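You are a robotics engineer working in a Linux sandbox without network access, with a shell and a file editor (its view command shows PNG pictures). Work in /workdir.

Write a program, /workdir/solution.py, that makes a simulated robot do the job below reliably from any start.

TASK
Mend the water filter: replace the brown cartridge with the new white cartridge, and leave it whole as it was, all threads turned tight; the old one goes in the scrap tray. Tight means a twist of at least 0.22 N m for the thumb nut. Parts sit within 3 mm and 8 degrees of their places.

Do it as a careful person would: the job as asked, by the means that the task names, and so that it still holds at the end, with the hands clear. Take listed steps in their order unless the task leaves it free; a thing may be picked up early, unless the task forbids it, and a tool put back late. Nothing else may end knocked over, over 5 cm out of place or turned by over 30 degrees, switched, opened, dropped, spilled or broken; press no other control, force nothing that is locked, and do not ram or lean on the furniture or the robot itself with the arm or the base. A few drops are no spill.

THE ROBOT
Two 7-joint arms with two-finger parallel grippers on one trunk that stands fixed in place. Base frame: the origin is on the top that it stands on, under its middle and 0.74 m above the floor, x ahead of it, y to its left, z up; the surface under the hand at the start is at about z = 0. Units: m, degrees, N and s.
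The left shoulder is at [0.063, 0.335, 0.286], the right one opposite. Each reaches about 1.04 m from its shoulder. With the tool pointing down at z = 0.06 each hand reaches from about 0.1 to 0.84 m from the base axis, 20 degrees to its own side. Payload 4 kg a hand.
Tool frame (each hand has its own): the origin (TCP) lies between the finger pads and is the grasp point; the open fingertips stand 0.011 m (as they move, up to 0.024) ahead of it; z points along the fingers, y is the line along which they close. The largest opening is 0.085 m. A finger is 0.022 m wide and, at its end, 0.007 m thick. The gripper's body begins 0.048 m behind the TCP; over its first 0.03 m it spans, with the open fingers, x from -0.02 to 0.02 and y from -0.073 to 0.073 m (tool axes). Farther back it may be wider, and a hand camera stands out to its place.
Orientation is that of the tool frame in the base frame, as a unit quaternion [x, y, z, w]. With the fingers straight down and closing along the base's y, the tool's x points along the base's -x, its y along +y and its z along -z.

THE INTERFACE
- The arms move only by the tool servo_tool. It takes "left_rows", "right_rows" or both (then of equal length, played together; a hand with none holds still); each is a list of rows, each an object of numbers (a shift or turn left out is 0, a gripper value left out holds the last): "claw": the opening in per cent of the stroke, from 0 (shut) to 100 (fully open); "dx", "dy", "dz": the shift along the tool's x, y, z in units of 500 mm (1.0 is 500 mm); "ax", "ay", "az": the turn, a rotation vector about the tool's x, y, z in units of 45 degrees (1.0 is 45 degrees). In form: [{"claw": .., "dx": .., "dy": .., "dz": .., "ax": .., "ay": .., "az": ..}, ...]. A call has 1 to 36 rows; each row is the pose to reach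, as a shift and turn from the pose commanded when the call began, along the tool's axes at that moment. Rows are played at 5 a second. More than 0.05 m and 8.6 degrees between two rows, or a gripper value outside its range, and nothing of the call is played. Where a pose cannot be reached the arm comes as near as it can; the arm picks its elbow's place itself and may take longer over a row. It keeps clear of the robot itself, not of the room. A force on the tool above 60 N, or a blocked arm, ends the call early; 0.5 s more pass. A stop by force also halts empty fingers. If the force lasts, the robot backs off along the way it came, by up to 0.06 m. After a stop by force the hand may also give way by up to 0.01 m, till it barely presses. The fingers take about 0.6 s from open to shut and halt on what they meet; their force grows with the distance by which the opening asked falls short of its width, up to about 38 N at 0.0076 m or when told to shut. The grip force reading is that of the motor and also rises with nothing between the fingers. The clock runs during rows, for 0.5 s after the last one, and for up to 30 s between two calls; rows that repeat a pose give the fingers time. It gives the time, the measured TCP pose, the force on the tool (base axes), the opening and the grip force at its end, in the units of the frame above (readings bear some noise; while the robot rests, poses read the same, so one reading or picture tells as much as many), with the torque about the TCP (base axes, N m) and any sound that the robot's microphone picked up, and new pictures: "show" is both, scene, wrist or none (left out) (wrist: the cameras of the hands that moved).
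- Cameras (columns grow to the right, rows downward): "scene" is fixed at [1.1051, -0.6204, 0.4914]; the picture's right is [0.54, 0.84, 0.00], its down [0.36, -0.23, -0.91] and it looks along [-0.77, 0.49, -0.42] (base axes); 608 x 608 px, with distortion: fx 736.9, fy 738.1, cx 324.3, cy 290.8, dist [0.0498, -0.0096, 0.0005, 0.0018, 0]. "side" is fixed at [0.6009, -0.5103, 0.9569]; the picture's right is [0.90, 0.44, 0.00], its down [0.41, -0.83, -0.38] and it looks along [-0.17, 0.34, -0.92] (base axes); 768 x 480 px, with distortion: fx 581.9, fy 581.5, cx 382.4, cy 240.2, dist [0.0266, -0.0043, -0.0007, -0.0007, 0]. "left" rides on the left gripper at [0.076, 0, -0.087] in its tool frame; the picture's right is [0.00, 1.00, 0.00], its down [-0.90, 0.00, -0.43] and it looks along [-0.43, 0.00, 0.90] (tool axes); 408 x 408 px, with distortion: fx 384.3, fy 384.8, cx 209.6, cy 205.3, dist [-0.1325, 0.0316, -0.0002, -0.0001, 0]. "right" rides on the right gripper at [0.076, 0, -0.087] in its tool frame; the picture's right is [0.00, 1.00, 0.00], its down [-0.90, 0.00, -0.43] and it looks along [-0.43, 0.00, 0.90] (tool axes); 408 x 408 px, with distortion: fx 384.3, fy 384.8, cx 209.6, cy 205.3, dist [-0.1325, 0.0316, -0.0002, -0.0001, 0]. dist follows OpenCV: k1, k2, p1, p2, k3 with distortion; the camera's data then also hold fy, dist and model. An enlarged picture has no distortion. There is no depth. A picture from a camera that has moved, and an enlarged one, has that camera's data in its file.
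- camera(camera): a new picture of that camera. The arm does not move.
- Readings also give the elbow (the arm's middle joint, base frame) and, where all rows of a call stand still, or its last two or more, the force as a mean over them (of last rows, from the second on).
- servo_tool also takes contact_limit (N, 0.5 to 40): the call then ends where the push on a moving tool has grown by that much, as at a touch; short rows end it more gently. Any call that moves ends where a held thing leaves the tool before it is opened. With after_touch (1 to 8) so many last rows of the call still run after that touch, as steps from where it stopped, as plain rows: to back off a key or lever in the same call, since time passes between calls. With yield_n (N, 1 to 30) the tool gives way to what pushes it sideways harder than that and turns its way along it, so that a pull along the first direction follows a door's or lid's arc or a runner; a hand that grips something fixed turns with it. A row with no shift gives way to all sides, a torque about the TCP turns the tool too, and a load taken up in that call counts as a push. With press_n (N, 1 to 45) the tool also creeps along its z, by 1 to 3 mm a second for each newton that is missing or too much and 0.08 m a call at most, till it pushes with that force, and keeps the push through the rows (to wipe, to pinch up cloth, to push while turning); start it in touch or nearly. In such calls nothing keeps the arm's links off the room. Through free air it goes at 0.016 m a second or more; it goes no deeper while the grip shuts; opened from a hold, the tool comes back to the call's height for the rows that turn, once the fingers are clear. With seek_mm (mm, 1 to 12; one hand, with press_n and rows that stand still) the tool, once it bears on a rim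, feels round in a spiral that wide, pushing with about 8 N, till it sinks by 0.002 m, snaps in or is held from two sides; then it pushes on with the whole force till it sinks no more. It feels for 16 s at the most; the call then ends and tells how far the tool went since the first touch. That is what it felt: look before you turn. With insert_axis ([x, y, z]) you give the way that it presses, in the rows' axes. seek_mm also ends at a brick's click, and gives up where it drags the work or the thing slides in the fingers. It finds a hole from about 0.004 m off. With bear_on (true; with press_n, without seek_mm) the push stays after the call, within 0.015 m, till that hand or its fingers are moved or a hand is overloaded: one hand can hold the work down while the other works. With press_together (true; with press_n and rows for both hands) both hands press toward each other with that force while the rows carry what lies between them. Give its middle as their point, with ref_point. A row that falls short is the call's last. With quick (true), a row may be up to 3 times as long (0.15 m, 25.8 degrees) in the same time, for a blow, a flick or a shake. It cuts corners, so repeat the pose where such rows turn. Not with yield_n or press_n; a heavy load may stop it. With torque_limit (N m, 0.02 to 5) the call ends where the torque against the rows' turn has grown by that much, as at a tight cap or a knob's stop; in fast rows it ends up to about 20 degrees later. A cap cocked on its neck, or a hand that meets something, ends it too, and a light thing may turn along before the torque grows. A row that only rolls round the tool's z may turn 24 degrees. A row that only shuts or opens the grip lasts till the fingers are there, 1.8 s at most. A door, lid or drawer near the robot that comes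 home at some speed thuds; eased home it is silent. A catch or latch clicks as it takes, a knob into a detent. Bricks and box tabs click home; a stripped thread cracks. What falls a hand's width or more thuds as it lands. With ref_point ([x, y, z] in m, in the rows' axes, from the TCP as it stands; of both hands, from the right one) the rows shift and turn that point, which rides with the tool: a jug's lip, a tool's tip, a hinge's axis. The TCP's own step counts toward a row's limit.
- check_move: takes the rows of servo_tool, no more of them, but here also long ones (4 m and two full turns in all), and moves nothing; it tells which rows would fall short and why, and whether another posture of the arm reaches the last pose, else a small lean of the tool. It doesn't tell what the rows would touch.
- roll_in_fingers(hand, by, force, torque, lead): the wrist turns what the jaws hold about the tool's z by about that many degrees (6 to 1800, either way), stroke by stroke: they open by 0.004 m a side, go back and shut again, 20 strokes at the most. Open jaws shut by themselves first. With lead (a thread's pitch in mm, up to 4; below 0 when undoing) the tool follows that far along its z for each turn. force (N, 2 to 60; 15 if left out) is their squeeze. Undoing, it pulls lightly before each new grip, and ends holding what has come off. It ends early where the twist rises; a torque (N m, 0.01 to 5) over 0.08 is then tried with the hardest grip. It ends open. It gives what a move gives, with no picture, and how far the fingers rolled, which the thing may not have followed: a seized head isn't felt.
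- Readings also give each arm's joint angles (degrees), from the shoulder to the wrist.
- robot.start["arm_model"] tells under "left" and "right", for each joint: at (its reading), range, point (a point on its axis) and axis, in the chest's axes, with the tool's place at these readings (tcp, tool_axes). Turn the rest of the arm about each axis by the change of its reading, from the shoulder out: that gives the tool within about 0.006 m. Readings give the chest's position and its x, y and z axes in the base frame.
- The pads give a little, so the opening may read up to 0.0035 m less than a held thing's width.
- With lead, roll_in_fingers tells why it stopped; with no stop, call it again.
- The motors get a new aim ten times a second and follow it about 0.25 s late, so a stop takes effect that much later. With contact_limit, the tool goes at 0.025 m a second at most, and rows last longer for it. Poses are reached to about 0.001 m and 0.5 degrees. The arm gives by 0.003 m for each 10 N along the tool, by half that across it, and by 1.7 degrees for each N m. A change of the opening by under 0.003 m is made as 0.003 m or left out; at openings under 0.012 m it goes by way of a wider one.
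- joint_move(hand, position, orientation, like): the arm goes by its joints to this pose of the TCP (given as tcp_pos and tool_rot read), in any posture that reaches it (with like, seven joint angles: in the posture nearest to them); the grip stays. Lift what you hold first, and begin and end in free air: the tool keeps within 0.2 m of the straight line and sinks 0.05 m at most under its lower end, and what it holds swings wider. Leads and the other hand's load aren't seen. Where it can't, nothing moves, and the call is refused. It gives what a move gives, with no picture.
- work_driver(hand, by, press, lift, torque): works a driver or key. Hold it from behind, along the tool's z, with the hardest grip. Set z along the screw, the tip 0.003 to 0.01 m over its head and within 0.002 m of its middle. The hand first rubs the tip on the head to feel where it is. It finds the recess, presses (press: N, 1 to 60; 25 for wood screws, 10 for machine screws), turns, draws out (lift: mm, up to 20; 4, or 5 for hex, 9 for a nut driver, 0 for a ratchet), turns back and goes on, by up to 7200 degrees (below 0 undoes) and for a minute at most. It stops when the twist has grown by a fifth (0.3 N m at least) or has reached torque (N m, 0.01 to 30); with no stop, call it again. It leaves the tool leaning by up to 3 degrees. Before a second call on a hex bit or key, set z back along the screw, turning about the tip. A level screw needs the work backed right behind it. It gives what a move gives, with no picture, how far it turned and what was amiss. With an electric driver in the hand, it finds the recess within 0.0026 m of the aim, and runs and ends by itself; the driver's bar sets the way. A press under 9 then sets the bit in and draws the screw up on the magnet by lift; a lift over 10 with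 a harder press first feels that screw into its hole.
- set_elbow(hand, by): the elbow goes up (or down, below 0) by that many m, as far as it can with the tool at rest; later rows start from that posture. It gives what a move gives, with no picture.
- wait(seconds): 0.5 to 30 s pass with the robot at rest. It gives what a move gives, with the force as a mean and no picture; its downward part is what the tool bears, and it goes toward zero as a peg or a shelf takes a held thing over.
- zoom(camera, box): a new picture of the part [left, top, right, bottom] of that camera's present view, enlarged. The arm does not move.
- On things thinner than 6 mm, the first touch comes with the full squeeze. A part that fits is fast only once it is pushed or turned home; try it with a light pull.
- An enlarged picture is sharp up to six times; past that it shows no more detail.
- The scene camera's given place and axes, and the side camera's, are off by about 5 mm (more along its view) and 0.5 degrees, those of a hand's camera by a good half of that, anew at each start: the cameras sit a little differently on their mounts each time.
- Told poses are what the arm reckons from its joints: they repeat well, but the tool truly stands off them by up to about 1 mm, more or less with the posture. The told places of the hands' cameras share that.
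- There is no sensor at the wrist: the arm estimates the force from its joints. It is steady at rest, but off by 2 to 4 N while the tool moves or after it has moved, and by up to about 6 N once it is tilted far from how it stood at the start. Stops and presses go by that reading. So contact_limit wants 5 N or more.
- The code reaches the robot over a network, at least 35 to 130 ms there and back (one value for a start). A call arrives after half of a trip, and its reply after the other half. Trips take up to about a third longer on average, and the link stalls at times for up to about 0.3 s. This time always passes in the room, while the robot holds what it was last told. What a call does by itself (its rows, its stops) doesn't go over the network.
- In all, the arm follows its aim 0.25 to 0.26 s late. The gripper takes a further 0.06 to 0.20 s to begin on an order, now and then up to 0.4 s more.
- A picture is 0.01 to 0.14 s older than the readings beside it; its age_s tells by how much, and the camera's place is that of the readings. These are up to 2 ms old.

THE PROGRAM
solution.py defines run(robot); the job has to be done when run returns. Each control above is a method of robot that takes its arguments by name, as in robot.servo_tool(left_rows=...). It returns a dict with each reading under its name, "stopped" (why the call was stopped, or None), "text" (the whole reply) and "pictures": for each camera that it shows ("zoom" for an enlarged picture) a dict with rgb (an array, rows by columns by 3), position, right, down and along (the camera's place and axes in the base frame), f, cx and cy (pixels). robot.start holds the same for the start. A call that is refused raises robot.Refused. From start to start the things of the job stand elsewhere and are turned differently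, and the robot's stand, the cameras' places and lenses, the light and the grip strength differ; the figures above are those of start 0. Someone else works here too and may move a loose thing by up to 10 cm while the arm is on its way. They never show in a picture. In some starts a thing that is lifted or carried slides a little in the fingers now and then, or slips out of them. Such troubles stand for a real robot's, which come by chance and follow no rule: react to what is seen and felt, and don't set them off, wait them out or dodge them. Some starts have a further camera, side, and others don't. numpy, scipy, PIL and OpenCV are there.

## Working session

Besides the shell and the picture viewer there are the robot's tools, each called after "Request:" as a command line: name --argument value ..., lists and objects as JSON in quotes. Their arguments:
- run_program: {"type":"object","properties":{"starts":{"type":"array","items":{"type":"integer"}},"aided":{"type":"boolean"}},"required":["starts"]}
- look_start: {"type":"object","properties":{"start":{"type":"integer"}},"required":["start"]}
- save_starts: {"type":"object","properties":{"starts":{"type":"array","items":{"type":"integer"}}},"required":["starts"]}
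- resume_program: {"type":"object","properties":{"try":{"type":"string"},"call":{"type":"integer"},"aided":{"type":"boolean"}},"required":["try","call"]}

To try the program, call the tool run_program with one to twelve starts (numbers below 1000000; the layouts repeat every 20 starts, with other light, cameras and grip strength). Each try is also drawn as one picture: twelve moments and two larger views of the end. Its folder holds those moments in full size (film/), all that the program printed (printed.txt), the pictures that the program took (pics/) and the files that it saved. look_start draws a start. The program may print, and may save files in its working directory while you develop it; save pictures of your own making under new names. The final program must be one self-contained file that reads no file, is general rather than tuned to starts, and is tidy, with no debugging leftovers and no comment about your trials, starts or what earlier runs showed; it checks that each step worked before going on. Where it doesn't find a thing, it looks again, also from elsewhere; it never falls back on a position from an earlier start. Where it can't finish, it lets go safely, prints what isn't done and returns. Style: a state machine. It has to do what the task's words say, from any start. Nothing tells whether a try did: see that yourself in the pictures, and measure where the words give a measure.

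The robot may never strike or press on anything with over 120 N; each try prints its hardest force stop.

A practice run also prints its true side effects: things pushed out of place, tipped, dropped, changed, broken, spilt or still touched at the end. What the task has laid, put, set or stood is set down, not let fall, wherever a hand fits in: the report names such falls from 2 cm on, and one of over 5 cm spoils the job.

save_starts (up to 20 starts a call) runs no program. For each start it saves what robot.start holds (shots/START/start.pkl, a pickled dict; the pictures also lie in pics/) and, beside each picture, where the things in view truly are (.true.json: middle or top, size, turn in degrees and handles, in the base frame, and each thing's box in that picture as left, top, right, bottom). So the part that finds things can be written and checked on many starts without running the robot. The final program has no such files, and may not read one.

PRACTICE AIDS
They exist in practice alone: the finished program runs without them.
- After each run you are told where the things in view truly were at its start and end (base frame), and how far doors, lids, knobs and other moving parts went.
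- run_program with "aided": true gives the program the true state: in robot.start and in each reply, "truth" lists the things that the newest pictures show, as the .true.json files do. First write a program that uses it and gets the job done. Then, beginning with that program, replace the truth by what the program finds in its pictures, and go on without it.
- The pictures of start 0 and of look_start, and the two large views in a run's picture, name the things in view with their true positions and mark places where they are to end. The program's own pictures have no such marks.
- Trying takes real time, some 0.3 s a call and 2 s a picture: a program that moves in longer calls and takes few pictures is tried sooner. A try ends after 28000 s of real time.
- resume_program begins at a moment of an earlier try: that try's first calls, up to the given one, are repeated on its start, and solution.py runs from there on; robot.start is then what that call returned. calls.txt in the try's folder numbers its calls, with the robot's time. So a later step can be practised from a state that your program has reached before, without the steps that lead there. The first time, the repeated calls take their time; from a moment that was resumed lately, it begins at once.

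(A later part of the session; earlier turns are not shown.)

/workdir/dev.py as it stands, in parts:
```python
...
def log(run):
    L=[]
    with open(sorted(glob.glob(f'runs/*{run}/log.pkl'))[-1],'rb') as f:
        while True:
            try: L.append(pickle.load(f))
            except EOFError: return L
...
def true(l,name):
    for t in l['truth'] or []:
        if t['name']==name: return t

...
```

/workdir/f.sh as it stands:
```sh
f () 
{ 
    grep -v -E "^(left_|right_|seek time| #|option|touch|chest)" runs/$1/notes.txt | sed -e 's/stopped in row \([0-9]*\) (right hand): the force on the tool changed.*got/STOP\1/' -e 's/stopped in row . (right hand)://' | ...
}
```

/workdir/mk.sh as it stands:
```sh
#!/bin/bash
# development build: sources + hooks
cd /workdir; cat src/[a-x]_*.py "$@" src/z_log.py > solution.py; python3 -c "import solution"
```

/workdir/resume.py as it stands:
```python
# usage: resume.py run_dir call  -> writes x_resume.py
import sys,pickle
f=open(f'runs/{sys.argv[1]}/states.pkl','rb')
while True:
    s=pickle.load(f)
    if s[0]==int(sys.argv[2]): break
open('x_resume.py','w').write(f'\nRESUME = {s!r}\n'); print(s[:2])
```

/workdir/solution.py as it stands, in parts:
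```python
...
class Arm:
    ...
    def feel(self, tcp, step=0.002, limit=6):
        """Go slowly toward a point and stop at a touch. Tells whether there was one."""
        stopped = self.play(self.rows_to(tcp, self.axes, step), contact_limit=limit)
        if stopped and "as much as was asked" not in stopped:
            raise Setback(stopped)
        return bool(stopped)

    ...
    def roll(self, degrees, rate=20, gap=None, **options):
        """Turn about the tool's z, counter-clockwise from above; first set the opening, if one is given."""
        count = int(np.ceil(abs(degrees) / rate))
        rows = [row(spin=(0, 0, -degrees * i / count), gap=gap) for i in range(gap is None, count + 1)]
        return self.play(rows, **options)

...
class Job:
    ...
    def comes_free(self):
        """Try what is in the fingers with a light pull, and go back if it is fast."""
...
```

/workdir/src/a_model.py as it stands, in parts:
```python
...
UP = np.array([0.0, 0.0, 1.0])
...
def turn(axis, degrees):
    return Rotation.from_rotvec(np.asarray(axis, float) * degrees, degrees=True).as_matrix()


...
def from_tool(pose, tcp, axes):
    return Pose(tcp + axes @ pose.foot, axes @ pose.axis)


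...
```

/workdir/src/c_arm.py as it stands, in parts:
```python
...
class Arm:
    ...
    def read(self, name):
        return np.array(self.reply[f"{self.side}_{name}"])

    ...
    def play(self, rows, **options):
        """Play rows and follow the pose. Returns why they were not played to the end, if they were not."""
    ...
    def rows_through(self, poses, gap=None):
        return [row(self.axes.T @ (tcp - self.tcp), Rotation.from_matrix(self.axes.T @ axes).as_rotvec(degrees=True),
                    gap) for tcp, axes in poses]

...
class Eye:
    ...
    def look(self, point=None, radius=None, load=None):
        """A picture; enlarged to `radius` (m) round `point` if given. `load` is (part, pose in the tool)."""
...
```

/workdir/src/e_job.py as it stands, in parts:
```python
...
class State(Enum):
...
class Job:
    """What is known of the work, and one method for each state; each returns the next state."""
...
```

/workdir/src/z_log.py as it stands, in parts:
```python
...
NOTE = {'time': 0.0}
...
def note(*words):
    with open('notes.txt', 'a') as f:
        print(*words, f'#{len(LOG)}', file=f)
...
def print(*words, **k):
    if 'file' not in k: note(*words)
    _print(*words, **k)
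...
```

```bash
cd /workdir && . ./f.sh; f 018_start141
```

```text
[0] MAKE_ROOM call 0 #0
unwind [  32.9   19.9   70.4   88.3  -18.8   85.  -141.9] #0
unwound [15.2 37.7 10.3 46.8 -6.2 95.9  3.6] #0
[12] SURVEY call 4 #0
search filter [ 0.499 -0.214  0.067] 0.74 0.99 0.73 #4
[20] CALIBRATE call 11 #4
filter 4 [ 499.6 -213.3   -0.1] 0.87 1.00 #5
mount [ 499.2 -214.3    0. ] [ 0.6 -0.2  1.2] [-0.14  0.09 -0.05] 0.84 #9
[52] FIND call 23 #9
search white cartridge [ 0.725 -0.101  0.043] 0.95 1.00 1.00 #11
[55] UNSCREW call 26 #11
filter 4 [ 499.5 -214.6   -0.2] 0.82 1.00 #12
pull True 0.4 6.7 #12
pull False 7.0 7.1 #12
hold thumb nut [ 0.4 -0.  27.6] slant -0.8 was [ 0.  0. 28.] -0.0 0.98 #13
[197] PARK call 110 #13
hold thumb nut [ 0.3 -0.1 27.8] slant -0.6 was [ 0.4 -0.  27.6] -0.8 0.99 #15
[209] TAKE_OFF call 120 #15
filter 3 [ 499.5 -214.6   -0. ] 0.69 1.00 #16
pull False 7.0 7.5 #16
hold housing [ 0.4 -0.3 85.3] slant -0.1 was [ 0.3  0.  85.8] -0.1 0.89 #17
[230] PARK call 135 #17
hold housing [ 0.4  0.1 85.3] slant -0.1 was [ 0.4 -0.3 85.3] -0.1 0.98 #19
[243] TAKE_OFF call 145 #19
filter 2 [ 499.4 -214.3   -0.4] 0.79 0.94 #20
pull False 7.0 7.5 #20
hold sealing collar [ 1.  -0.  24.7] slant 0.1 was [ 0.6 -0.  25.3] 0.0 1.00 #21
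[264] PARK call 160 #21
hold sealing collar [ 1.  -0.  24.7] slant 0.0 was [ 1.  -0.  24.7] 0.1 1.00 #23
[276] TAKE_OFF call 170 #23
filter 1 [ 499.2 -214.5   -0.2] 0.76 1.00 #24
pull False 7.0 7.5 #24
   stopped:  the held thing left the tool; the commanded pose is now the measured one #24
Setback in TAKE_OFF:  the held thing left the tool; the commanded pose is now the measured one #24
[294] RECOVER call 183 #24
[295] FIND call 184 #24
on rod brown cartridge [ 0.9 -0.9  0.3] 0.96 0.96 #25
[296] TAKE_OFF call 186 #25
filter 1 [ 499.9 -215.2    0.1] 0.75 1.00 #26
pull False 7.0 7.5 #26
hold brown cartridge [-2.2  0.1 69.8] slant 1.0 was [-0.4  0.  69.4] 0.1 0.99 #27
[316] DISCARD call 200 #27
hold brown cartridge [ 0.2  0.1 69. ] slant -0.2 was [-2.2  0.1 69.8] 1.0 1.00 #29
[329] FETCH call 210 #29
loose white cartridge [ 721.9 -103.4   48.6] [0. 0. 1.] 1.00 1.00 #30
hold white cartridge [-20.7  -0.3  66. ] slant 19.9 was [-20.5  -0.   66.5] 19.9 0.99 #31
[348] PARK call 225 #31
hold white cartridge [-20.8  -0.4  66.1] slant 19.9 was [-20.7  -0.3  66. ] 19.9 0.99 #33
[360] FETCH call 235 #33
loose white cartridge [508.9 -55.9  38.3] [0. 0. 1.] 0.97 1.00 #34
hold white cartridge [-0.6 -0.6 69.6] slant 0.1 was [-1.2 -0.  70.1] 0.2 1.00 #35
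[375] FIT call 248 #35
filter 0 [ 497.9 -215.    -0.9] 0.79 1.00 #36
tip [ 1.6  0.3 -0. ] 0.96 #37
hold white cartridge [ 0.1 -0.3 69.9] slant 0.5 was [-0.6 -0.6 69.6] 0.1 1.00 #38
hold white cartridge [ 0.1 -0.3 69.9] slant 0.5 was [ 0.1 -0.3 69.9] 0.5 0.92 #39
seat white cartridge [-0.5 -0.3  0.7] [-0.3 -0.7  1.7] #39
on rod white cartridge [ 0.4 -0.3  0.6] 0.99 0.97 #40
[402] FETCH call 267 #40
loose sealing collar [ 683.4 -253.2    7.1] [0. 0. 1.] 0.99 1.00 #41
hold sealing collar [ 0.  -0.  25.6] slant 0.3 was [-0.3  0.  25.9] 0.2 1.00 #42
[415] FIT call 278 #42
filter 1 [ 499.6 -214.9   -0. ] 0.78 0.99 #43
tip [ 0.   0.5 -0. ] 0.94 #44
hold sealing collar [ 0.  -0.  25.6] slant 0.2 was [ 0.  -0.  25.6] 0.3 1.00 #45
hold sealing collar [ 0.  -0.  25.5] slant 0.2 was [ 0.  -0.  25.6] 0.2 0.99 #46
seat sealing collar [ 0.1  0.9 19.8] [0.4 0.2 2. ] #46
   stopped:  it sank and bears again, or is held from two sides; the commanded pose is now t #46
hold sealing collar [ 0.2 -0.  25.5] slant 0.2 was [ 0.  -0.  25.5] 0.2 0.94 #47
seat sealing collar [-0.1  0.4  0.5] [0.3 1.6 0.8] #47
on rod sealing collar [-0.3  0.6 -0.3] 0.98 1.00 #48
[440] FETCH call 297 #48
loose housing [ 615.4 -103.4   47.4] [0. 0. 1.] 0.86 1.00 #49
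hold housing [-0.2 -0.2 85.6] slant 0.2 was [-0.4 -0.  86.3] 0.1 0.98 #50
[456] FIT call 311 #50
filter 2 [ 499.3 -213.9   -0.5] 0.64 1.00 #51
tip [ 0.2 -0.7  0. ] 0.99 #52
hold housing [-0.  -0.3 85.6] slant 0.1 was [-0.2 -0.2 85.6] 0.2 0.96 #53
hold housing [-0.7 -0.4 85.7] slant 0.5 was [-0.  -0.3 85.6] 0.1 0.94 #54
seat housing [-0.  -0.2  0.2] [-0.1 -0.8  1.3] #54
on rod housing [ 0.2 -0.1  0.2] 1.00 1.00 #55
[484] FETCH call 333 #55
loose thumb nut [ 343.1 -242.1    9.2] [0. 0. 1.] 0.94 1.00 #56
Setback in FETCH: the fingers missed the thumb nut #56
[498] RECOVER call 344 #56
[501] FETCH call 345 #56
loose thumb nut [ 346.9 -239.1    9.5] [0. 0. 1.] 0.00 0.21 #57
loose thumb nut [ 404.2 -211.6    9.2] [0. 0. 1.] 0.94 1.00 #59
hold thumb nut [-1.2 -0.  28.1] slant 0.1 was [-1.2  0.  28.3] 0.1 0.95 #60
[522] FIT call 365 #60
filter 3 [ 500.  -214.8    0.1] 0.65 1.00 #61
tip [-0.4  0.3  0. ] 0.96 #62
hold thumb nut [-1.2 -0.  28.1] slant 0.1 was [-1.2 -0.  28.1] 0.1 0.96 #63
hold thumb nut [-1.2 -0.  28. ] slant -0.4 was [-1.2 -0.  28.1] 0.1 0.96 #64
seat thumb nut [-0.2 -0.1 -0. ] [-2.6 -1.   2.1] #64
[534] START_NUT call 378 #64
start 90 [ 0.5005 -0.2141  0.1525] [ 1.2 -1.   0.2] #64
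start -180 [ 0.501  -0.218   0.1518] [ 4.7 -4.  -1.9] #64
pull True -0.7 6.9 #64
[552] SCREW_DOWN call 384 #64
filter 4 [ 500.3 -213.9    0.2] 0.70 1.00 #65
run down to 1.5 #65
[670] TIGHTEN call 446 #65
screw 360 ['fingers rolled: 360.0'] #65
   stopped: the twist at the wrist rose to the torque asked for #65
screw 360 ['fingers rolled: 62.0'] #65
   stopped: the twist at the wrist rose to the torque asked for #65
screw 30 ['fingers rolled: 1.0'] #65
[735] INSPECT call 451 #65
filter 4 [ 500.3 -213.9   -0.2] 0.68 1.00 #66
on rod thumb nut [-0.6  0.  -0.2] 0.97 1.00 #67
search brown cartridge [ 0.282 -0.077  0.041] 0.71 1.00 0.94 #69
Done: the white cartridge is in, the thumb nut is tight and the brown cartridge is in the scrap tray. #69
```

View /workdir/runs/018_start141/film.png

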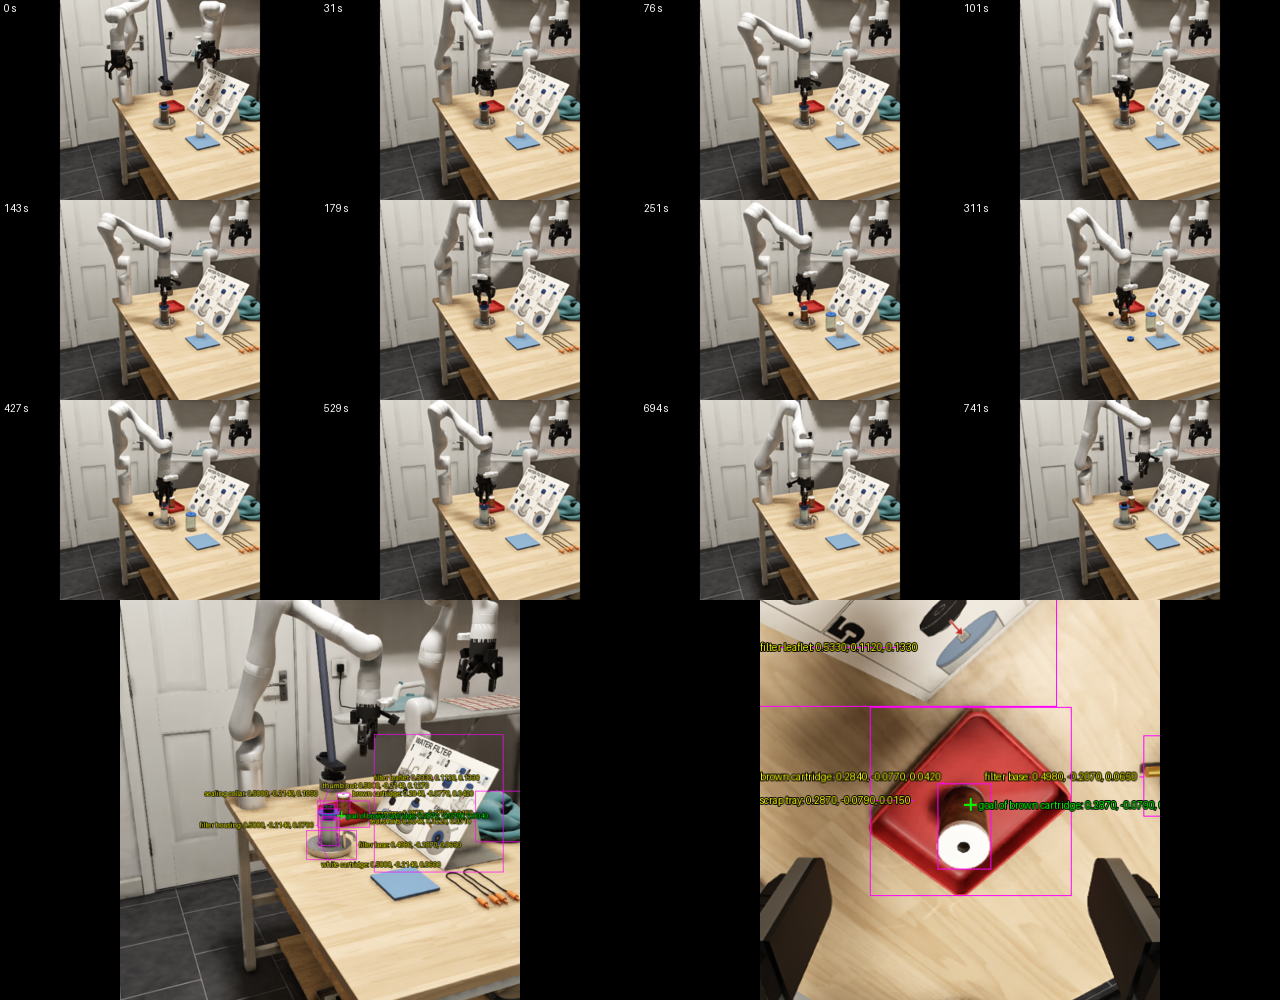

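```bash
cd /workdir && cat > t15.py <<'E'
from dev import *
run=sys.argv[1]
L=log(run); last={}
for i,l in enumerate(L):
    out=[]
    for name in sys.argv[2:]:
        t=true(l,name)
        if t:
            k=(tuple(np.round(np.array(t['centre'])*1000).astype(int).tolist()),round(t['yaw']),round(t.get('tilt',0)))
            if last.get(name)!=k: out.append(f'{name} {k}'); last[name]=k
    if out: print(i+1,round(l['time']),l['tag'],*out)
E
python3 t15.py 018_start141 "filter base" "thumb nut"; cat runs/018_start141/printed.txt | tail -30 | cut -c1-300; ls runs/018_start141
```

```text
1 15 map_table/views_from/look filter base ((500, -207, 65), -41, 0) thumb nut ((499, -215, 127), -41, 0)
13 197 unscrew/lift_off/check_hold filter base ((500, -208, 65), -41, 0) thumb nut ((499, -214, 154), -29, 1)
14 202 park/put_down/look thumb nut ((344, -242, 80), -88, 0)
16 214 over_filter/sight_filter/look thumb nut ((343, -242, 10), -88, 0)
57 503 hooked/fetch/look thumb nut ((404, -212, 10), -87, 0)
60 522 hooked/fetch/check_hold thumb nut ((404, -211, 34), -88, 0)
61 527 over_filter/sight_filter/look thumb nut ((471, -222, 155), -22, 0)
64 534 fit/seat_on_rod/check_hold thumb nut ((499, -215, 134), -23, 0)
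65 557 over_filter/sight_filter/look filter base ((498, -207, 65), -20, 0) thumb nut ((500, -214, 134), 179, 0)
66 736 over_filter/sight_filter/look thumb nut ((500, -214, 127), -24, 0)
Setback in TAKE_OFF: stopped in row 6 (right hand): the held thing left the tool; the commanded pose is now the measured one
Setback in FETCH: the fingers missed the thumb nut
Done: the white cartridge is in, the thumb nut is tight and the brown cartridge is in the scrap tray.
calls.txt
film
film.png
log.pkl
notes.txt
pics
printed.txt
solution.py
states.pkl
```

```bash
cd /workdir && . ./f.sh; for s in 143 148; do echo == $s; f 018_start$s | grep -v -E "^(hold|tip|filter|pull False 7.0 7.5)" ; done
```

```text
== 143
[0] MAKE_ROOM call 0 #0
unwind [  26.8   14.5   61.6   86.9  -12.7   86.1 -145.1] #0
unwound [15.1 38.  10.3 46.4 -6.2 96.3  3.2] #0
[12] SURVEY call 4 #0
search filter [ 0.42  -0.178  0.065] 0.80 1.00 0.76 #4
[20] CALIBRATE call 11 #4
mount [ 424.1 -175.1   -0.1] [-0.8 -1.6 -4. ] [0.18 0.09 0.09] 0.88 #9
[52] FIND call 23 #9
search white cartridge [ 0.717 -0.255  0.022] 0.91 1.00 0.96 #11
[55] UNSCREW call 26 #11
pull True -0.4 6.7 #12
pull False 7.0 7.1 #12
[194] PARK call 110 #13
[207] TAKE_OFF call 120 #15
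[228] PARK call 135 #17
[242] TAKE_OFF call 145 #19
[261] PARK call 160 #21
[273] TAKE_OFF call 170 #23
[294] DISCARD call 185 #25
[307] FETCH call 195 #27
loose white cartridge [ 715.9 -254.7   19.7] [0.01 1.   0.  ] 0.97 1.00 #28
[325] PARK call 210 #29
[341] FETCH call 220 #31
loose white cartridge [ 580.  -152.9   38.1] [0. 0. 1.] 0.99 1.00 #32
[359] FIT call 234 #33
seat white cartridge [ 0.7 -0.6 95.6] [0.3 0.5 1.1] #37
seat white cartridge [ 0.4 -0.6  0.1] [1.3 1.1 0.8] #38
on rod white cartridge [ 0.5 -0.9  0.3] 0.98 0.92 #39
[393] FETCH call 255 #39
loose sealing collar [ 352.  -321.1    6.9] [0. 0. 1.] 0.99 1.00 #40
[409] FIT call 269 #41
seat sealing collar [ 0.5  0.4 18.9] [ 1.  -0.1  0.5] #45
   stopped:  it sank and bears again, or is held from two sides; the commanded pose is now t #45
seat sealing collar [-0.8 -0.1  0.1] [1.2 1.5 0.1] #46
on rod sealing collar [-1.1 -0.2 -0.2] 0.98 1.00 #47
[438] FETCH call 288 #47
loose housing [ 488.4 -334.1   51.5] [0. 0. 1.] 0.07 0.00 #48
Setback in FETCH: the housing is not where it was #49
[441] RECOVER call 293 #49
[445] FIND call 295 #49
search housing [ 0.222 -0.182  0.032] 0.84 1.00 None #51
search housing [ 0.237 -0.14   0.032] 0.79 1.00 0.64 #52
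search housing [ 0.26  -0.19   0.032] 0.72 1.00 None #53
search housing [ 0.494 -0.383  0.032] 0.43 1.00 None #55
unwind [ -89.7  -23.5 -106.8   86.3  -22.6   86.6   26.1] #55
unwound [14.1 37.6  8.  46.9 -5.1 95.6  2.9] #55
search housing [ 0.179 -0.454  0.032] 0.61 1.00 None #57
search housing [ 0.065 -0.316  0.032] 0.50 1.00 None #58
search housing [ 0.566 -0.369  0.05 ] 0.70 1.00 0.89 #60
[475] FETCH call 313 #60
loose housing [ 565.3 -369.2   47.4] [0. 0. 1.] 0.96 1.00 #61
[495] FIT call 326 #62
seat housing [-0.9  0.3  0.2] [0.3 0.5 1.4] #66
on rod housing [-0.8 -0.1  0.1] 0.99 1.00 #67
[524] FETCH call 348 #67
loose thumb nut [ 591.4 -258.8    9.2] [0. 0. 1.] 0.99 1.00 #68
[538] FIT call 360 #69
seat thumb nut [-0.7 -0.1 -0.5] [0.7 0.6 0.8] #73
[550] START_NUT call 373 #73
start 90 [ 0.4242 -0.1756  0.152 ] [0.5 0.9 0.3] #73
start -180 [ 0.4239 -0.1756  0.1515] [ 0.   0.2 -3.1] #73
pull True -0.7 6.9 #73
[566] SCREW_DOWN call 379 #73
run down to 1.5 #74
[681] TIGHTEN call 440 #74
screw 360 ['fingers rolled: 360.0'] #74
   stopped: the twist at the wrist rose to the torque asked for #74
screw 360 ['fingers rolled: 67.0'] #74
screw 30 ['fingers rolled: 30.0'] #74
   stopped: the twist at the wrist rose to the torque asked for #74
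screw 360 ['fingers rolled: 15.0'] #74
   stopped: the twist at the wrist rose to the torque asked for #74
screw 30 ['fingers rolled: 12.0'] #74
[772] INSPECT call 447 #74
on rod thumb nut [ 0.   0.  -0.2] 0.93 1.00 #76
search brown cartridge [ 0.22  -0.165  0.042] 0.75 1.00 0.92 #78
Done: the white cartridge is in, the thumb nut is tight and the brown cartridge is in the scrap tray. #78
== 148
[0] MAKE_ROOM call 0 #0
unwind [  31.8   21.9   69.8   86.5  -20.5   85.8 -141.9] #0
unwound [14.9 37.8  9.9 46.7 -6.1 96.1  3.5] #0
[13] SURVEY call 4 #0
search filter [ 0.562 -0.266  0.068] 0.77 0.89 0.76 #4
[21] CALIBRATE call 11 #4
mount [ 560.  -268.9    0. ] [1.2 1.9 2.8] [-0.14  0.18  0.03] 0.85 #9
[54] FIND call 23 #9
search white cartridge [ 0.873 -0.232  0.023] 0.67 1.00 0.93 #11
[57] UNSCREW call 26 #11
pull True 0.5 6.7 #12
pull False 7.0 7.1 #12
[201] PARK call 107 #13
[215] TAKE_OFF call 117 #15
[237] PARK call 132 #17
[250] TAKE_OFF call 142 #19
[271] PARK call 157 #21
[284] TAKE_OFF call 167 #23
   stopped:  the held thing left the tool; the commanded pose is now the measured one #24
Setback in TAKE_OFF:  the held thing left the tool; the commanded pose is now the measured one #24
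[306] RECOVER call 181 #24
[308] FIND call 182 #24
on rod brown cartridge [-1.   0.1  0.4] 0.95 1.00 #25
[310] TAKE_OFF call 184 #25
   stopped: stopped in row 11 (right hand): the held thing left the tool; the commanded pose is now the measured one #26
Setback in TAKE_OFF: stopped in row 11 (right hand): the held thing left the tool; the commanded pose is now the measured one #26
[330] RECOVER call 196 #26
[332] FIND call 197 #26
on rod brown cartridge [-1.4 -1.1  0.6] 0.95 0.97 #27
[333] TAKE_OFF call 199 #27
[354] DISCARD call 213 #29
[367] FETCH call 223 #31
loose white cartridge [ 873.2 -232.7   20.9] [-0.33  0.94  0.  ] 0.95 0.93 #32
[388] PARK call 238 #33
[409] FETCH call 248 #35
loose white cartridge [198.3 -47.1  20.6] [-0.44 -0.9  -0.  ] 0.92 1.00 #36
[425] PARK call 261 #37
[444] FETCH call 271 #39
loose white cartridge [528.2 -94.9  38.5] [0. 0. 1.] 0.93 1.00 #40
[460] FIT call 283 #41
seat white cartridge [-0.4  0.5  0.8] [-1.  -0.1  0.6] #45
on rod white cartridge [-0.4  0.4  1. ] 0.96 0.99 #46
[487] FETCH call 302 #46
loose sealing collar [ 444.5 -123.1    7.2] [0. 0. 1.] 0.99 1.00 #47
Setback in FETCH: the fingers missed the sealing collar #47
[503] RECOVER call 314 #47
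[507] FETCH call 315 #47
loose sealing collar [ 437.6 -122.2    7. ] [0. 0. 1.] 0.03 0.00 #48
loose sealing collar [482.  -76.8   7.1] [0. 0. 1.] 1.00 1.00 #50
[524] FIT call 332 #51
seat sealing collar [-0.1  0.6  0.8] [-1.2 -0.3  1. ] #55
on rod sealing collar [-0.4  0.7  0. ] 0.97 1.00 #56
[546] FETCH call 350 #56
loose housing [ 623.9 -124.9   47.6] [0. 0. 1.] 0.83 1.00 #57
[561] FIT call 361 #58
seat housing [-0.1 -0.7  0.9] [-1.1 -0.8  1.6] #62
on rod housing [-0.  -0.3  0.3] 1.00 1.00 #63
[590] FETCH call 382 #63
loose thumb nut [ 408.3 -312.2    9.2] [0. 0. 1.] 0.92 1.00 #64
[607] FIT call 396 #65
seat thumb nut [ 0.7 -0.3  4.2] [-0.7  0.4  1.1] #69
   stopped:  it sank and bears again, or is held from two sides; the commanded pose is now t #69
seat thumb nut [-0.3 -0.3  0.1] [-0.1 -1.4  1.2] #70
[628] START_NUT call 412 #70
start 90 [ 0.5578 -0.2693  0.152 ] [-0.4  0.1  0.1] #70
start -180 [ 0.558  -0.2685  0.1516] [-0.3  0.  -2.4] #70
pull True -0.4 6.9 #70
[645] SCREW_DOWN call 418 #70
run down to 1.5 #71
[768] TIGHTEN call 480 #71
screw 360 ['fingers rolled: 360.0'] #71
   stopped: the twist at the wrist rose to the torque asked for #71
screw 360 ['fingers rolled: 71.0'] #71
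   stopped: the twist at the wrist rose to the torque asked for #71
screw 30 ['fingers rolled: 1.0'] #71
[834] INSPECT call 485 #71
on rod thumb nut [-0.1  0.3 -0. ] 0.92 1.00 #73
search brown cartridge [ 0.31  -0.204  0.041] 0.71 1.00 0.90 #75
Done: the white cartridge is in, the thumb nut is tight and the brown cartridge is in the scrap tray. #75
```

```bash
cd /workdir && . ./f.sh; for s in 149 153 156; do echo == $s; f 018_start$s | grep -v -E "^(hold|tip|filter|pull False 7.0 7.5|unw|   stopped|\[.*(PARK|TAKE_OFF|FETCH|RECOVER))" ; done
```

```text
== 149
[0] MAKE_ROOM call 0 #0
[12] SURVEY call 4 #0
search filter [ 0.484 -0.167  0.065] 0.71 1.00 0.75 #4
[20] CALIBRATE call 11 #4
mount [ 485.9 -170.4   -0. ] [ 2.8 -0.6 -3. ] [-0.3   0.11  0.02] 0.87 #9
[52] FIND call 23 #9
search white cartridge [ 0.84  -0.145  0.042] 0.92 1.00 0.94 #11
[55] UNSCREW call 26 #11
pull True 0.2 6.7 #12
pull False 7.0 7.1 #12
Setback in TAKE_OFF:  the held thing left the tool; the commanded pose is now the measured one #16
[237] FIND call 135 #16
on rod housing [0.1 1.  0.3] 0.98 1.00 #17
[322] DISCARD call 200 #27
loose white cartridge [ 833.1 -147.8   48.9] [0. 0. 1.] 0.97 1.00 #30
loose white cartridge [ 583.5 -292.8   38.6] [0. 0. 1.] 0.98 1.00 #34
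[377] FIT call 244 #35
seat white cartridge [ 0.6 -0.8 96. ] [ 0.7 -0.4  0.6] #39
seat white cartridge [0.3 0.7 0.6] [ 1.5 -0.1  2.3] #40
on rod white cartridge [0.4 0.9 1.1] 0.98 0.92 #41
loose sealing collar [631.8 -99.2   7.1] [0. 0. 1.] 0.98 1.00 #42
[428] FIT call 279 #43
seat sealing collar [0.1 0.2 0.6] [ 1.4 -1.2  2.5] #47
on rod sealing collar [-0.1 -0.4 -0.3] 0.96 1.00 #48
loose housing [ 351.6 -256.    47.5] [0. 0. 1.] 0.89 1.00 #49
[464] FIT call 310 #50
Setback in FIT:  the held thing left the tool; the commanded pose is now the measured one #50
[467] FIND call 312 #50
search housing [ 0.442 -0.396  0.031] 0.65 1.00 0.69 #52
search housing [ 0.452 -0.084  0.032] 0.59 1.00 0.53 #54
search housing [ 0.454 -0.082  0.032] 0.45 1.00 0.51 #55
search housing [ 0.452 -0.079  0.032] 0.42 1.00 0.53 #56
search housing [ 0.223 -0.064  0.034] 0.48 1.00 None #58
search housing [ 0.063 -0.315  0.032] 0.48 1.00 None #59
search housing [ 0.286 -0.065  0.036] 0.43 1.00 None #60
search housing [ 0.14  -0.391  0.031] 0.70 1.00 0.58 #62
search housing [ 0.392 -0.319  0.032] 0.56 1.00 0.55 #63
search housing [ 0.087 -0.314  0.032] 0.46 1.00 None #64
search housing [0.834 0.094 0.032] 0.54 1.00 None #66
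search housing [0.82  0.095 0.032] 0.48 1.00 None #67
search housing [ 0.48  -0.056  0.032] 0.61 1.00 0.54 #69
search housing [ 0.487 -0.156  0.051] 0.43 1.00 None #70
search housing [ 0.5   -0.061  0.032] 0.41 1.00 0.58 #71
search housing [ 0.396 -0.319  0.031] 0.75 1.00 0.94 #73
loose housing [ 393.  -321.8   28.6] [ 0.53 -0.85  0.  ] 0.93 1.00 #74
loose housing [ 633.9 -102.8   47.4] [0. 0. 1.] 0.85 1.00 #78
[580] FIT call 382 #79
seat housing [-0.2 -0.8  5.8] [ 1.5 -0.3  2.8] #83
seat housing [0.1 0.1 0.2] [1.7 0.3 2.7] #84
on rod housing [ 0.8 -0.3  0.1] 0.99 1.00 #85
loose thumb nut [ 640.1 -204.6    9.2] [0. 0. 1.] 0.93 1.00 #86
[631] FIT call 421 #87
seat thumb nut [-0.6  0.   0.1] [-2.  -1.8  2. ] #91
[643] START_NUT call 434 #91
start 90 [ 0.4858 -0.1686  0.1526] [-1.1  0.8  3.3] #91
start -180 [ 0.4865 -0.1715  0.152 ] [ 2.6 -2.4  0.3] #91
pull True -0.6 6.9 #91
[660] SCREW_DOWN call 440 #91
run down to 1.5 #92
[779] TIGHTEN call 502 #92
screw 360 ['fingers rolled: 360.0'] #92
screw 360 ['fingers rolled: 62.0'] #92
screw 30 ['fingers rolled: 1.0'] #92
[845] INSPECT call 507 #92
on rod thumb nut [-1.1 -0.1 -0.3] 0.96 1.00 #94
search brown cartridge [ 0.256 -0.073  0.041] 0.64 1.00 0.90 #96
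Done: the white cartridge is in, the thumb nut is tight and the brown cartridge is in the scrap tray. #96
== 153
[0] MAKE_ROOM call 0 #0
[12] SURVEY call 4 #0
search filter [ 0.502 -0.183  0.064] 0.67 0.80 0.73 #4
[20] CALIBRATE call 11 #4
mount [ 501.  -184.5   -0. ] [ 1.1  1.5 -1. ] [-0.24  0.14 -0.05] 0.86 #9
[52] FIND call 23 #9
search white cartridge [ 0.636 -0.199  0.042] 0.85 1.00 0.99 #11
[54] UNSCREW call 26 #11
pull True 0.0 6.7 #12
pull True 0.6 7.1 #12
Setback in PARK:  the held thing left the tool; the commanded pose is now the measured one #13
[211] FIND call 120 #13
search thumb nut [ 0.344 -0.161  0.011] 0.90 1.00 0.90 #15
[299] DISCARD call 187 #25
loose white cartridge [ 634.6 -197.3   48.3] [0. 0. 1.] 0.92 1.00 #28
[331] FIT call 212 #29
seat white cartridge [-0.1 -0.2  0.5] [-0.4 -2.8 -0.5] #33
on rod white cartridge [-0.5 -0.3  0.6] 0.95 0.94 #34
loose sealing collar [ 475.9 -343.9    7.1] [0. 0. 1.] 1.00 1.00 #35
[370] FIT call 243 #36
seat sealing collar [0.4 0.1 0.4] [-0.9 -1.   1.2] #40
on rod sealing collar [ 0.2 -0.1 -0.3] 0.96 1.00 #41
loose housing [ 375.6 -283.1   47.4] [0. 0. 1.] 0.92 1.00 #42
[405] FIT call 275 #43
seat housing [-0.4  0.2  5.6] [-0.2 -0.7  1.2] #47
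seat housing [-0.2 -0.6  0.7] [-1.  -0.5  1.3] #48
on rod housing [-0.3 -0.7  0.2] 1.00 1.00 #49
loose thumb nut [ 343.1 -160.6    9.2] [0. 0. 1.] 0.92 1.00 #50
[458] FIT call 313 #51
seat thumb nut [-0.1 -0.2 -0.5] [ 0.  -2.  -0.1] #55
[470] START_NUT call 326 #55
start 90 [ 0.501  -0.1842  0.1519] [ 0.1 -2.3  1.1] #55
start -180 [ 0.501  -0.1853  0.1515] [ 0.  -0.9 -2.3] #55
pull True -0.3 6.9 #55
[486] SCREW_DOWN call 332 #55
run down to 1.5 #56
[605] TIGHTEN call 394 #56
screw 360 ['fingers rolled: 360.0'] #56
screw 360 ['fingers rolled: 63.0'] #56
screw 30 ['fingers rolled: 1.0'] #56
[670] INSPECT call 399 #56
on rod thumb nut [-0.1  0.2 -0.6] 1.00 1.00 #58
search brown cartridge [ 0.196 -0.133  0.041] 0.69 1.00 0.92 #60
Done: the white cartridge is in, the thumb nut is tight and the brown cartridge is in the scrap tray. #60
== 156
[0] MAKE_ROOM call 0 #0
[13] SURVEY call 4 #0
search filter [ 0.469 -0.209  0.067] 0.74 1.00 0.74 #4
[21] CALIBRATE call 11 #4
mount [ 472.3 -209.5    0.1] [ 0.3 -2.2  1.7] [0.13 0.2  0.06] 0.86 #9
[54] FIND call 23 #9
search white cartridge [ 0.69  -0.081  0.042] 0.86 1.00 0.98 #11
[56] UNSCREW call 26 #11
pull True 0.2 6.7 #12
pull True 0.7 7.1 #12
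pull True 2.6 7.5 #12
pull False 7.0 7.9 #12
[320] DISCARD call 196 #25
loose white cartridge [686.7 -83.3  48.3] [0. 0. 1.] 0.97 1.00 #28
[350] FIT call 219 #29
seat white cartridge [-0.3 -0.2  0.8] [-1.8  1.3  1.7] #33
on rod white cartridge [-0.3 -0.1  0.8] 0.98 0.93 #34
loose sealing collar [ 601.  -132.1    7.2] [0. 0. 1.] 0.99 1.00 #35
[394] FIT call 251 #36
seat sealing collar [-0.3  0.2  0.5] [-0.1  0.3  1.8] #40
on rod sealing collar [-0.4 -0.1 -0.1] 0.96 1.00 #41
loose housing [ 351.9 -319.7   47.5] [0. 0. 1.] 0.85 1.00 #42
[431] FIT call 282 #43
seat housing [-0.3  0.1  0.7] [-3.2 -1.   3.5] #47
on rod housing [0.4 0.5 0.5] 1.00 1.00 #48
loose thumb nut [ 624.4 -259.1    9.2] [0. 0. 1.] 0.96 1.00 #49
[476] FIT call 318 #50
seat thumb nut [0.  0.  3.5] [-1.3  1.1  2.9] #54
seat thumb nut [-0.8 -0.5 -0.1] [-0.2 -1.   2.4] #55
[508] START_NUT call 334 #55
start 90 [ 0.472  -0.2096  0.1514] [ 1.5 -0.3  1.6] #55
start -180 [ 0.4724 -0.21    0.1507] [-0.5  0.8 -0.7] #55
pull True -0.5 6.9 #55
[525] SCREW_DOWN call 340 #55
run down to 1.5 #56
[652] TIGHTEN call 402 #56
screw 360 ['fingers rolled: 360.0'] #56
screw 360 ['fingers rolled: 67.0'] #56
screw 30 ['fingers rolled: 1.0'] #56
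[715] INSPECT call 407 #56
on rod thumb nut [-0.9 -0.5 -0.2] 0.98 1.00 #58
search brown cartridge [ 0.234 -0.138  0.041] 0.75 1.00 0.89 #60
Done: the white cartridge is in, the thumb nut is tight and the brown cartridge is in the scrap tray. #60
```

```bash
cd /workdir && sed -n 374,388p runs/018_start141/calls.txt | cut -c1-220; python3 resume.py 018_start141 378; cat > x1.py <<'E'

def _probe(self, tag):
    self.look()
    T = {t['name']: t for t in NOTE['truth']}
    note(tag, self.arm.read('tcp_pos') * 1000, 'F', self.arm.read('contact_force'), 'T', self.arm.read('torque'), 'gap', self.arm.gap,
         *[(n[:6], np.round(np.array(T[n]['centre']) * 1000, 1).tolist(), round(T[n]['yaw']), round(T[n].get('tilt', 0), 1)) for n in ('filter base', 'thumb nut') if n in T])
def start_nut(self):
    pivot = from_tool(self.held[1], self.arm.tcp, self.arm.axes).foot
    note('pivot', pivot * 1000, 'site', self.site * 1000, 'tcp', self.arm.tcp * 1000)
    _probe(self, 'begin')
    for degrees in (30, 30, 30, -30, -30, -30, -30, -30, -30):
        swings = [turn(UP, angle) for angle in np.linspace(0, degrees, 7)[1:]]
        poses = [(pivot + swing @ (self.arm.tcp - pivot), swing @ self.arm.axes) for swing in swings]
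        self.arm.play(self.arm.rows_through(poses))
        _probe(self, degrees)
    return State.END
Job.start_nut = start_nut
E
./mk.sh x_resume.py x1.py
```

```text
374 530.5 s servo_tool
375 531.7 s servo_tool
376 532.8 s servo_tool
377 534.5 s servo_tool
378 534.6 s zoom
379 540.1 s servo_tool
380 545.4 s servo_tool
381 547.1 s servo_tool
382 547.9 s servo_tool
383 549.7 s servo_tool
384 551.8 s servo_tool
385 557.2 s servo_tool
386 557.2 s zoom
387 558.4 s servo_tool
388 559.6 s servo_tool
(378, 'START_NUT')
```

Request:
resume_program --try "018_start141" --call 378 --aided true

```text
start 141: the program ran to its end; ended at 551 s after 19 calls; force stops 0; side effects: wf knob is still touched; picture: runs/019_start141/film.png
truly, at the start (base frame, m): filter base middle [0.5, -0.207, 0.065], turned -41.0 degrees; white cartridge middle [0.722, -0.104, 0.048], turned 136.0 degrees; sealing collar middle [0.499, -0.215, 0.105], turned -41.0 degrees; filter housing middle [0.499, -0.215, 0.07], turned -41.0 degrees; thumb nut middle [0.499, -0.215, 0.127], turned -41.0 degrees; brown cartridge middle [0.499, -0.215, 0.06], turned -41.0 degrees; scrap top [0.287, -0.079, 0.004], turned 6.0 degrees; filter leaflet middle [0.533, 0.112, 0.133], turned 0.0 degrees; small blue board middle [0.765, -0.114, 0.005], turned 1.0 degrees; teal shorts middle [0.524, 0.322, 0.031], its own corners (two of the hem, then the upper outer ends) [[0.491, 0.269, 0.001], [0.591, 0.23, 0.001], [0.593, 0.406, 0.001], [0.462, 0.349, 0.002]], the middle of its top edge [0.439, 0.407, 0.001], 20% lying open; scrap tray middle [0.287, -0.079, 0.015], turned 6.0 degrees; drip hose middle [0.83, 0.025, 0.003]; drip hose middle [0.83, 0.078, 0.003]
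truly, at the end (base frame, m): filter base middle [0.499, -0.21, 0.065], turned -23.0 degrees; white cartridge middle [0.5, -0.218, 0.06], turned 144.0 degrees; sealing collar middle [0.499, -0.217, 0.105], turned -19.0 degrees; filter housing middle [0.5, -0.218, 0.07], turned -23.0 degrees; thumb nut middle [0.5, -0.217, 0.134], turned 178.0 degrees; brown cartridge middle [0.284, -0.077, 0.042], turned -4.0 degrees; scrap top [0.287, -0.079, 0.004], turned 6.0 degrees; scrap tray middle [0.287, -0.079, 0.015], turned 6.0 degrees; small blue board middle [0.765, -0.114, 0.005], turned 1.0 degrees; filter leaflet middle [0.533, 0.112, 0.133], turned 0.0 degrees; teal shorts middle [0.524, 0.322, 0.031], its own corners (two of the hem, then the upper outer ends) [[0.491, 0.269, 0.001], [0.591, 0.23, 0.001], [0.593, 0.406, 0.001], [0.462, 0.349, 0.002]], the middle of its top edge [0.439, 0.407, 0.001], 20% lying open; drip hose middle [0.83, 0.025, 0.003]
```

```bash
cd /workdir; ls runs | tail -3; cat runs/019_start141/notes.txt | cut -c1-260
```

```text
018_start153
018_start156
019_start141
[0] START_NUT call 378 #0
pivot [ 499.43086489 -214.56493988  124.45870998] site [ 499.61830636 -214.48668317    0.        ] tcp [ 500.7 -214.2  152.5] #0
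begin [ 500.7 -214.2  152.5] F [-2.6 -1.   2.1] T [ 0.18 -0.01  0.21] gap 0.0336 ('filter', [500.0, -208.0, 65.0], -41, 0) ('thumb ', [499.0, -215.0, 134.0], -23, 0) #1
30 [ 501.6 -213.7  152.6] F [0.4 1.3 0.5] T [ 0.17 -0.05 -0.54] gap 0.0333 ('filter', [499.0, -209.0, 65.0], -25, 0) ('thumb ', [499.0, -216.0, 134.0], -5, 0) #2
30 [ 499.6 -214.5  152.6] F [-3.5 -1.2  0.2] T [ 0.   -0.07 -0.66] gap 0.0333 ('filter', [499.0, -209.0, 65.0], -25, 0) ('thumb ', [499.0, -216.0, 134.0], -5, 0) #3
30 [ 499.3 -213.3  152.6] F [-2.4  0.3 -0.1] T [ 0.    0.04 -0.63] gap 0.0329 ('filter', [499.0, -210.0, 65.0], -23, 0) ('thumb ', [500.0, -217.0, 134.0], -2, 0) #4
-30 [ 501.1 -213.3  152.6] F [ 2.   0.9 -0.3] T [-0.12 -0.14  0.08] gap 0.0329 ('filter', [499.0, -210.0, 65.0], -23, 0) ('thumb ', [500.0, -217.0, 134.0], -32, 0) #5
-30 [ 502.9 -214.5  152.3] F [ 4.  -2.5  0.2] T [0.18 0.01 0.17] gap 0.0329 ('filter', [499.0, -210.0, 65.0], -23, 0) ('thumb ', [500.0, -217.0, 134.0], -62, 0) #6
-30 [ 503.3 -216.4  152.3] F [ 5.7 -4.1  0. ] T [0.2  0.23 0.05] gap 0.0329 ('filter', [499.0, -211.0, 65.0], -23, 0) ('thumb ', [500.0, -218.0, 134.0], -92, 0) #7
-30 [ 503.2 -218.5  152.2] F [ 2.4 -4.6 -0.7] T [ 0.19 -0.22 -0.05] gap 0.0329 ('filter', [499.0, -211.0, 65.0], -23, 0) ('thumb ', [500.0, -217.0, 134.0], -122, 0) #8
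-30 [ 502.1 -220.2  152.1] F [ 2.4 -5.   0. ] T [-0.01 -0.2   0.  ] gap 0.0329 ('filter', [499.0, -211.0, 65.0], -23, 0) ('thumb ', [500.0, -218.0, 134.0], -152, 0) #9
-30 [ 500.4 -221.   152.2] F [ 1.4 -7.6 -1.2] T [0.19 0.02 0.1 ] gap 0.0329 ('filter', [499.0, -210.0, 65.0], -23, 0) ('thumb ', [500.0, -217.0, 134.0], 178, 0) #10
```

```bash
cd /workdir && grep -n -A22 "def start_nut" runs/014_start120/solution.py | head -60; cat > x1.py <<'E'

def _probe(self, tag):
    self.look()
    T = {t['name']: t for t in NOTE['truth']}
    note(tag, self.arm.read('tcp_pos') * 1000, 'F', self.arm.read('contact_force'), 'T', self.arm.read('torque'), 'gap', self.arm.gap,
         *[(n[:6], np.round(np.array(T[n]['centre']) * 1000, 1).tolist(), round(T[n]['yaw']), round(T[n].get('tilt', 0), 1)) for n in ('filter base', 'thumb nut') if n in T])
def start_nut(self):
    _probe(self, 'begin')
    note('free?', self.comes_free())
    _probe(self, 'pulled')
    if self.arm.tcp[2] > 0.157:
        self.arm.feel(self.arm.tcp - 0.012 * UP, 0.0015)
        _probe(self, 'down')
    for degrees in (-30, -30, -30, 30, 30, 30, 15, 15, 15, 15):
        r = self.arm.roll(degrees, rate=5)
        _probe(self, degrees)
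    note('free?', self.comes_free())
    _probe(self, 'pulled')
    return State.END
Job.start_nut = start_nut
E
./mk.sh x_resume.py x1.py
```

```text
1401:    def start_nut(self):
1402-        """Turn the nut, which has just been set on the rod, about its own axis till its thread has caught."""
1403-        pivot = from_tool(self.held[1], self.arm.tcp, self.arm.axes).foot
1404-        self.nut_rise, self.held = THREAD, None
1405-        self.stack.append(NUT)
1406-        for degrees in (100, -200):
1407-            swings = [turn(UP, a) for a in np.linspace(0, degrees, 26)[1:]]
1408-            self.arm.play(self.arm.rows_through([(pivot + s @ (self.arm.tcp - pivot), s @ self.arm.axes) for s in swings]))
1409-            note("start", degrees, self.arm.read("tcp_pos"), self.arm.read("contact_force"), self.arm.reply["stopped"])
1410-        self.nut_is_fast()
1411-        self.let_go(NUT)
1412-        return State.CHOOSE
1413-
1414-    def screw_down(self):
1415-        """Run the nut down, stroke by stroke, till it bears on the housing."""
1416-        self.go_to_nut(NUT_STROKE / 2)
1417-        for stroke in range(30):
1418-            if self.arm.roll(-NUT_STROKE, rate=12, torque_limit=0.25):
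1419-                note("torque stop", stroke, round(self.nut_rise * 1000, 1), self.arm.reply["stopped"])
1420-                return State.TIGHTEN
1421-            if stroke < 4:
1422-                self.nut_is_fast()
1423-            self.regrip_nut(-NUT_STROKE)
```

Request:
resume_program --try "018_start141" --call 378 --aided true

```text
start 141: the program ran to its end; ended at 555 s after 26 calls; force stops 0; side effects: wf knob is still touched; picture: runs/020_start141/film.png
truly, at the start (base frame, m): filter base middle [0.5, -0.207, 0.065], turned -41.0 degrees; white cartridge middle [0.722, -0.104, 0.048], turned 136.0 degrees; sealing collar middle [0.499, -0.215, 0.105], turned -41.0 degrees; filter housing middle [0.499, -0.215, 0.07], turned -41.0 degrees; thumb nut middle [0.499, -0.215, 0.127], turned -41.0 degrees; brown cartridge middle [0.499, -0.215, 0.06], turned -41.0 degrees; scrap top [0.287, -0.079, 0.004], turned 6.0 degrees; filter leaflet middle [0.533, 0.112, 0.133], turned 0.0 degrees; small blue board middle [0.765, -0.114, 0.005], turned 1.0 degrees; teal shorts middle [0.524, 0.322, 0.031], its own corners (two of the hem, then the upper outer ends) [[0.491, 0.269, 0.001], [0.591, 0.23, 0.001], [0.593, 0.406, 0.001], [0.462, 0.349, 0.002]], the middle of its top edge [0.439, 0.407, 0.001], 20% lying open; scrap tray middle [0.287, -0.079, 0.015], turned 6.0 degrees; drip hose middle [0.83, 0.025, 0.003]; drip hose middle [0.83, 0.078, 0.003]
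truly, at the end (base frame, m): filter base middle [0.501, -0.208, 0.065], turned -41.0 degrees; white cartridge middle [0.5, -0.215, 0.06], turned 127.0 degrees; sealing collar middle [0.499, -0.214, 0.105], turned -37.0 degrees; filter housing middle [0.5, -0.215, 0.07], turned -41.0 degrees; thumb nut middle [0.501, -0.216, 0.141], turned 36.0 degrees; brown cartridge middle [0.284, -0.077, 0.042], turned -4.0 degrees; scrap top [0.287, -0.079, 0.004], turned 6.0 degrees; scrap tray middle [0.287, -0.079, 0.015], turned 6.0 degrees; small blue board middle [0.765, -0.114, 0.005], turned 1.0 degrees; filter leaflet middle [0.533, 0.112, 0.133], turned 0.0 degrees; teal shorts middle [0.524, 0.322, 0.031], its own corners (two of the hem, then the upper outer ends) [[0.491, 0.269, 0.001], [0.591, 0.23, 0.001], [0.593, 0.406, 0.001], [0.462, 0.349, 0.002]], the middle of its top edge [0.439, 0.407, 0.001], 20% lying open; drip hose middle [0.83, 0.025, 0.003]
```

```bash
cd /workdir && cat runs/$(ls runs | tail -1)/notes.txt | cut -c1-260
```

```text
[0] START_NUT call 378 #0
begin [ 500.7 -214.2  152.5] F [-2.6 -1.   2.1] T [ 0.18 -0.01  0.21] gap 0.0336 ('filter', [500.0, -208.0, 65.0], -41, 0) ('thumb ', [499.0, -215.0, 134.0], -23, 0) #1
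pull True 0.3 7.5 #1
free? False #1
pulled [ 500.6 -214.2  152.7] F [-1.  -0.5  1.5] T [ 0.19 -0.14  0.08] gap 0.0336 ('filter', [500.0, -208.0, 65.0], -41, 0) ('thumb ', [499.0, -215.0, 134.0], -23, 1) #2
-30 [ 500.5 -214.6  152.6] F [-0.9 -2.8  1.3] T [0.17 0.07 0.  ] gap 0.0336 ('filter', [500.0, -208.0, 65.0], -41, 0) ('thumb ', [499.0, -215.0, 134.0], -53, 0) #3
-30 [ 500.4 -215.3  152.3] F [-1.7 -2.7  1.8] T [-0.01  0.19  0.18] gap 0.0336 ('filter', [500.0, -208.0, 65.0], -41, 0) ('thumb ', [499.0, -215.0, 134.0], -83, 0) #4
-30 [ 499.9 -215.6  152.2] F [-2.9 -3.7  2.3] T [-0.21  0.1   0.1 ] gap 0.0336 ('filter', [500.0, -208.0, 65.0], -41, 0) ('thumb ', [499.0, -215.0, 134.0], -114, 0) #5
30 [ 500.4 -215.3  152.3] F [-1.6 -2.8  2.2] T [-0.16  0.17  0.07] gap 0.0336 ('filter', [500.0, -208.0, 65.0], -41, 0) ('thumb ', [499.0, -215.0, 134.0], -84, 0) #6
30 [ 500.7 -214.8  152.6] F [-1.5 -3.1  0.7] T [-0.21  0.11  0.12] gap 0.0336 ('filter', [500.0, -208.0, 65.0], -41, 0) ('thumb ', [499.0, -215.0, 134.0], -54, 0) #7
30 [ 500.8 -213.9  152.5] F [-1.  -0.6  2. ] T [0.11 0.07 0.06] gap 0.0336 ('filter', [500.0, -208.0, 65.0], -41, 0) ('thumb ', [500.0, -214.0, 134.0], -24, 0) #8
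15 [ 500.5 -214.3  152.6] F [-0.3  0.6  1. ] T [ 0.05 -0.07 -0.04] gap 0.0336 ('filter', [500.0, -208.0, 65.0], -41, 0) ('thumb ', [500.0, -215.0, 134.0], -9, 0) #9
15 [ 500.5 -214.   152.5] F [-2.4 -0.3 -0.1] T [ 0.18 -0.17 -0.03] gap 0.0336 ('filter', [500.0, -208.0, 65.0], -41, 0) ('thumb ', [500.0, -215.0, 134.0], 6, 0) #10
15 [ 500.3 -213.7  152.5] F [0.1 1.3 0.9] T [-0.08  0.17  0.1 ] gap 0.0336 ('filter', [500.0, -208.0, 65.0], -41, 0) ('thumb ', [500.0, -215.0, 134.0], 21, 0) #11
15 [ 500.3 -213.5  152.5] F [-2.9  1.   0.6] T [0.2  0.22 0.3 ] gap 0.0336 ('filter', [501.0, -208.0, 65.0], -41, 0) ('thumb ', [500.0, -215.0, 134.0], 36, 1) #12
pull False 7.0 7.5 #12
free? True #12
pulled [ 501.1 -214.5  159.5] F [-1.5 -0.2  0.7] T [ 0.16 -0.05  0.13] gap 0.0336 ('filter', [501.0, -208.0, 65.0], -41, 0) ('thumb ', [501.0, -216.0, 141.0], 36, 0) #13
```

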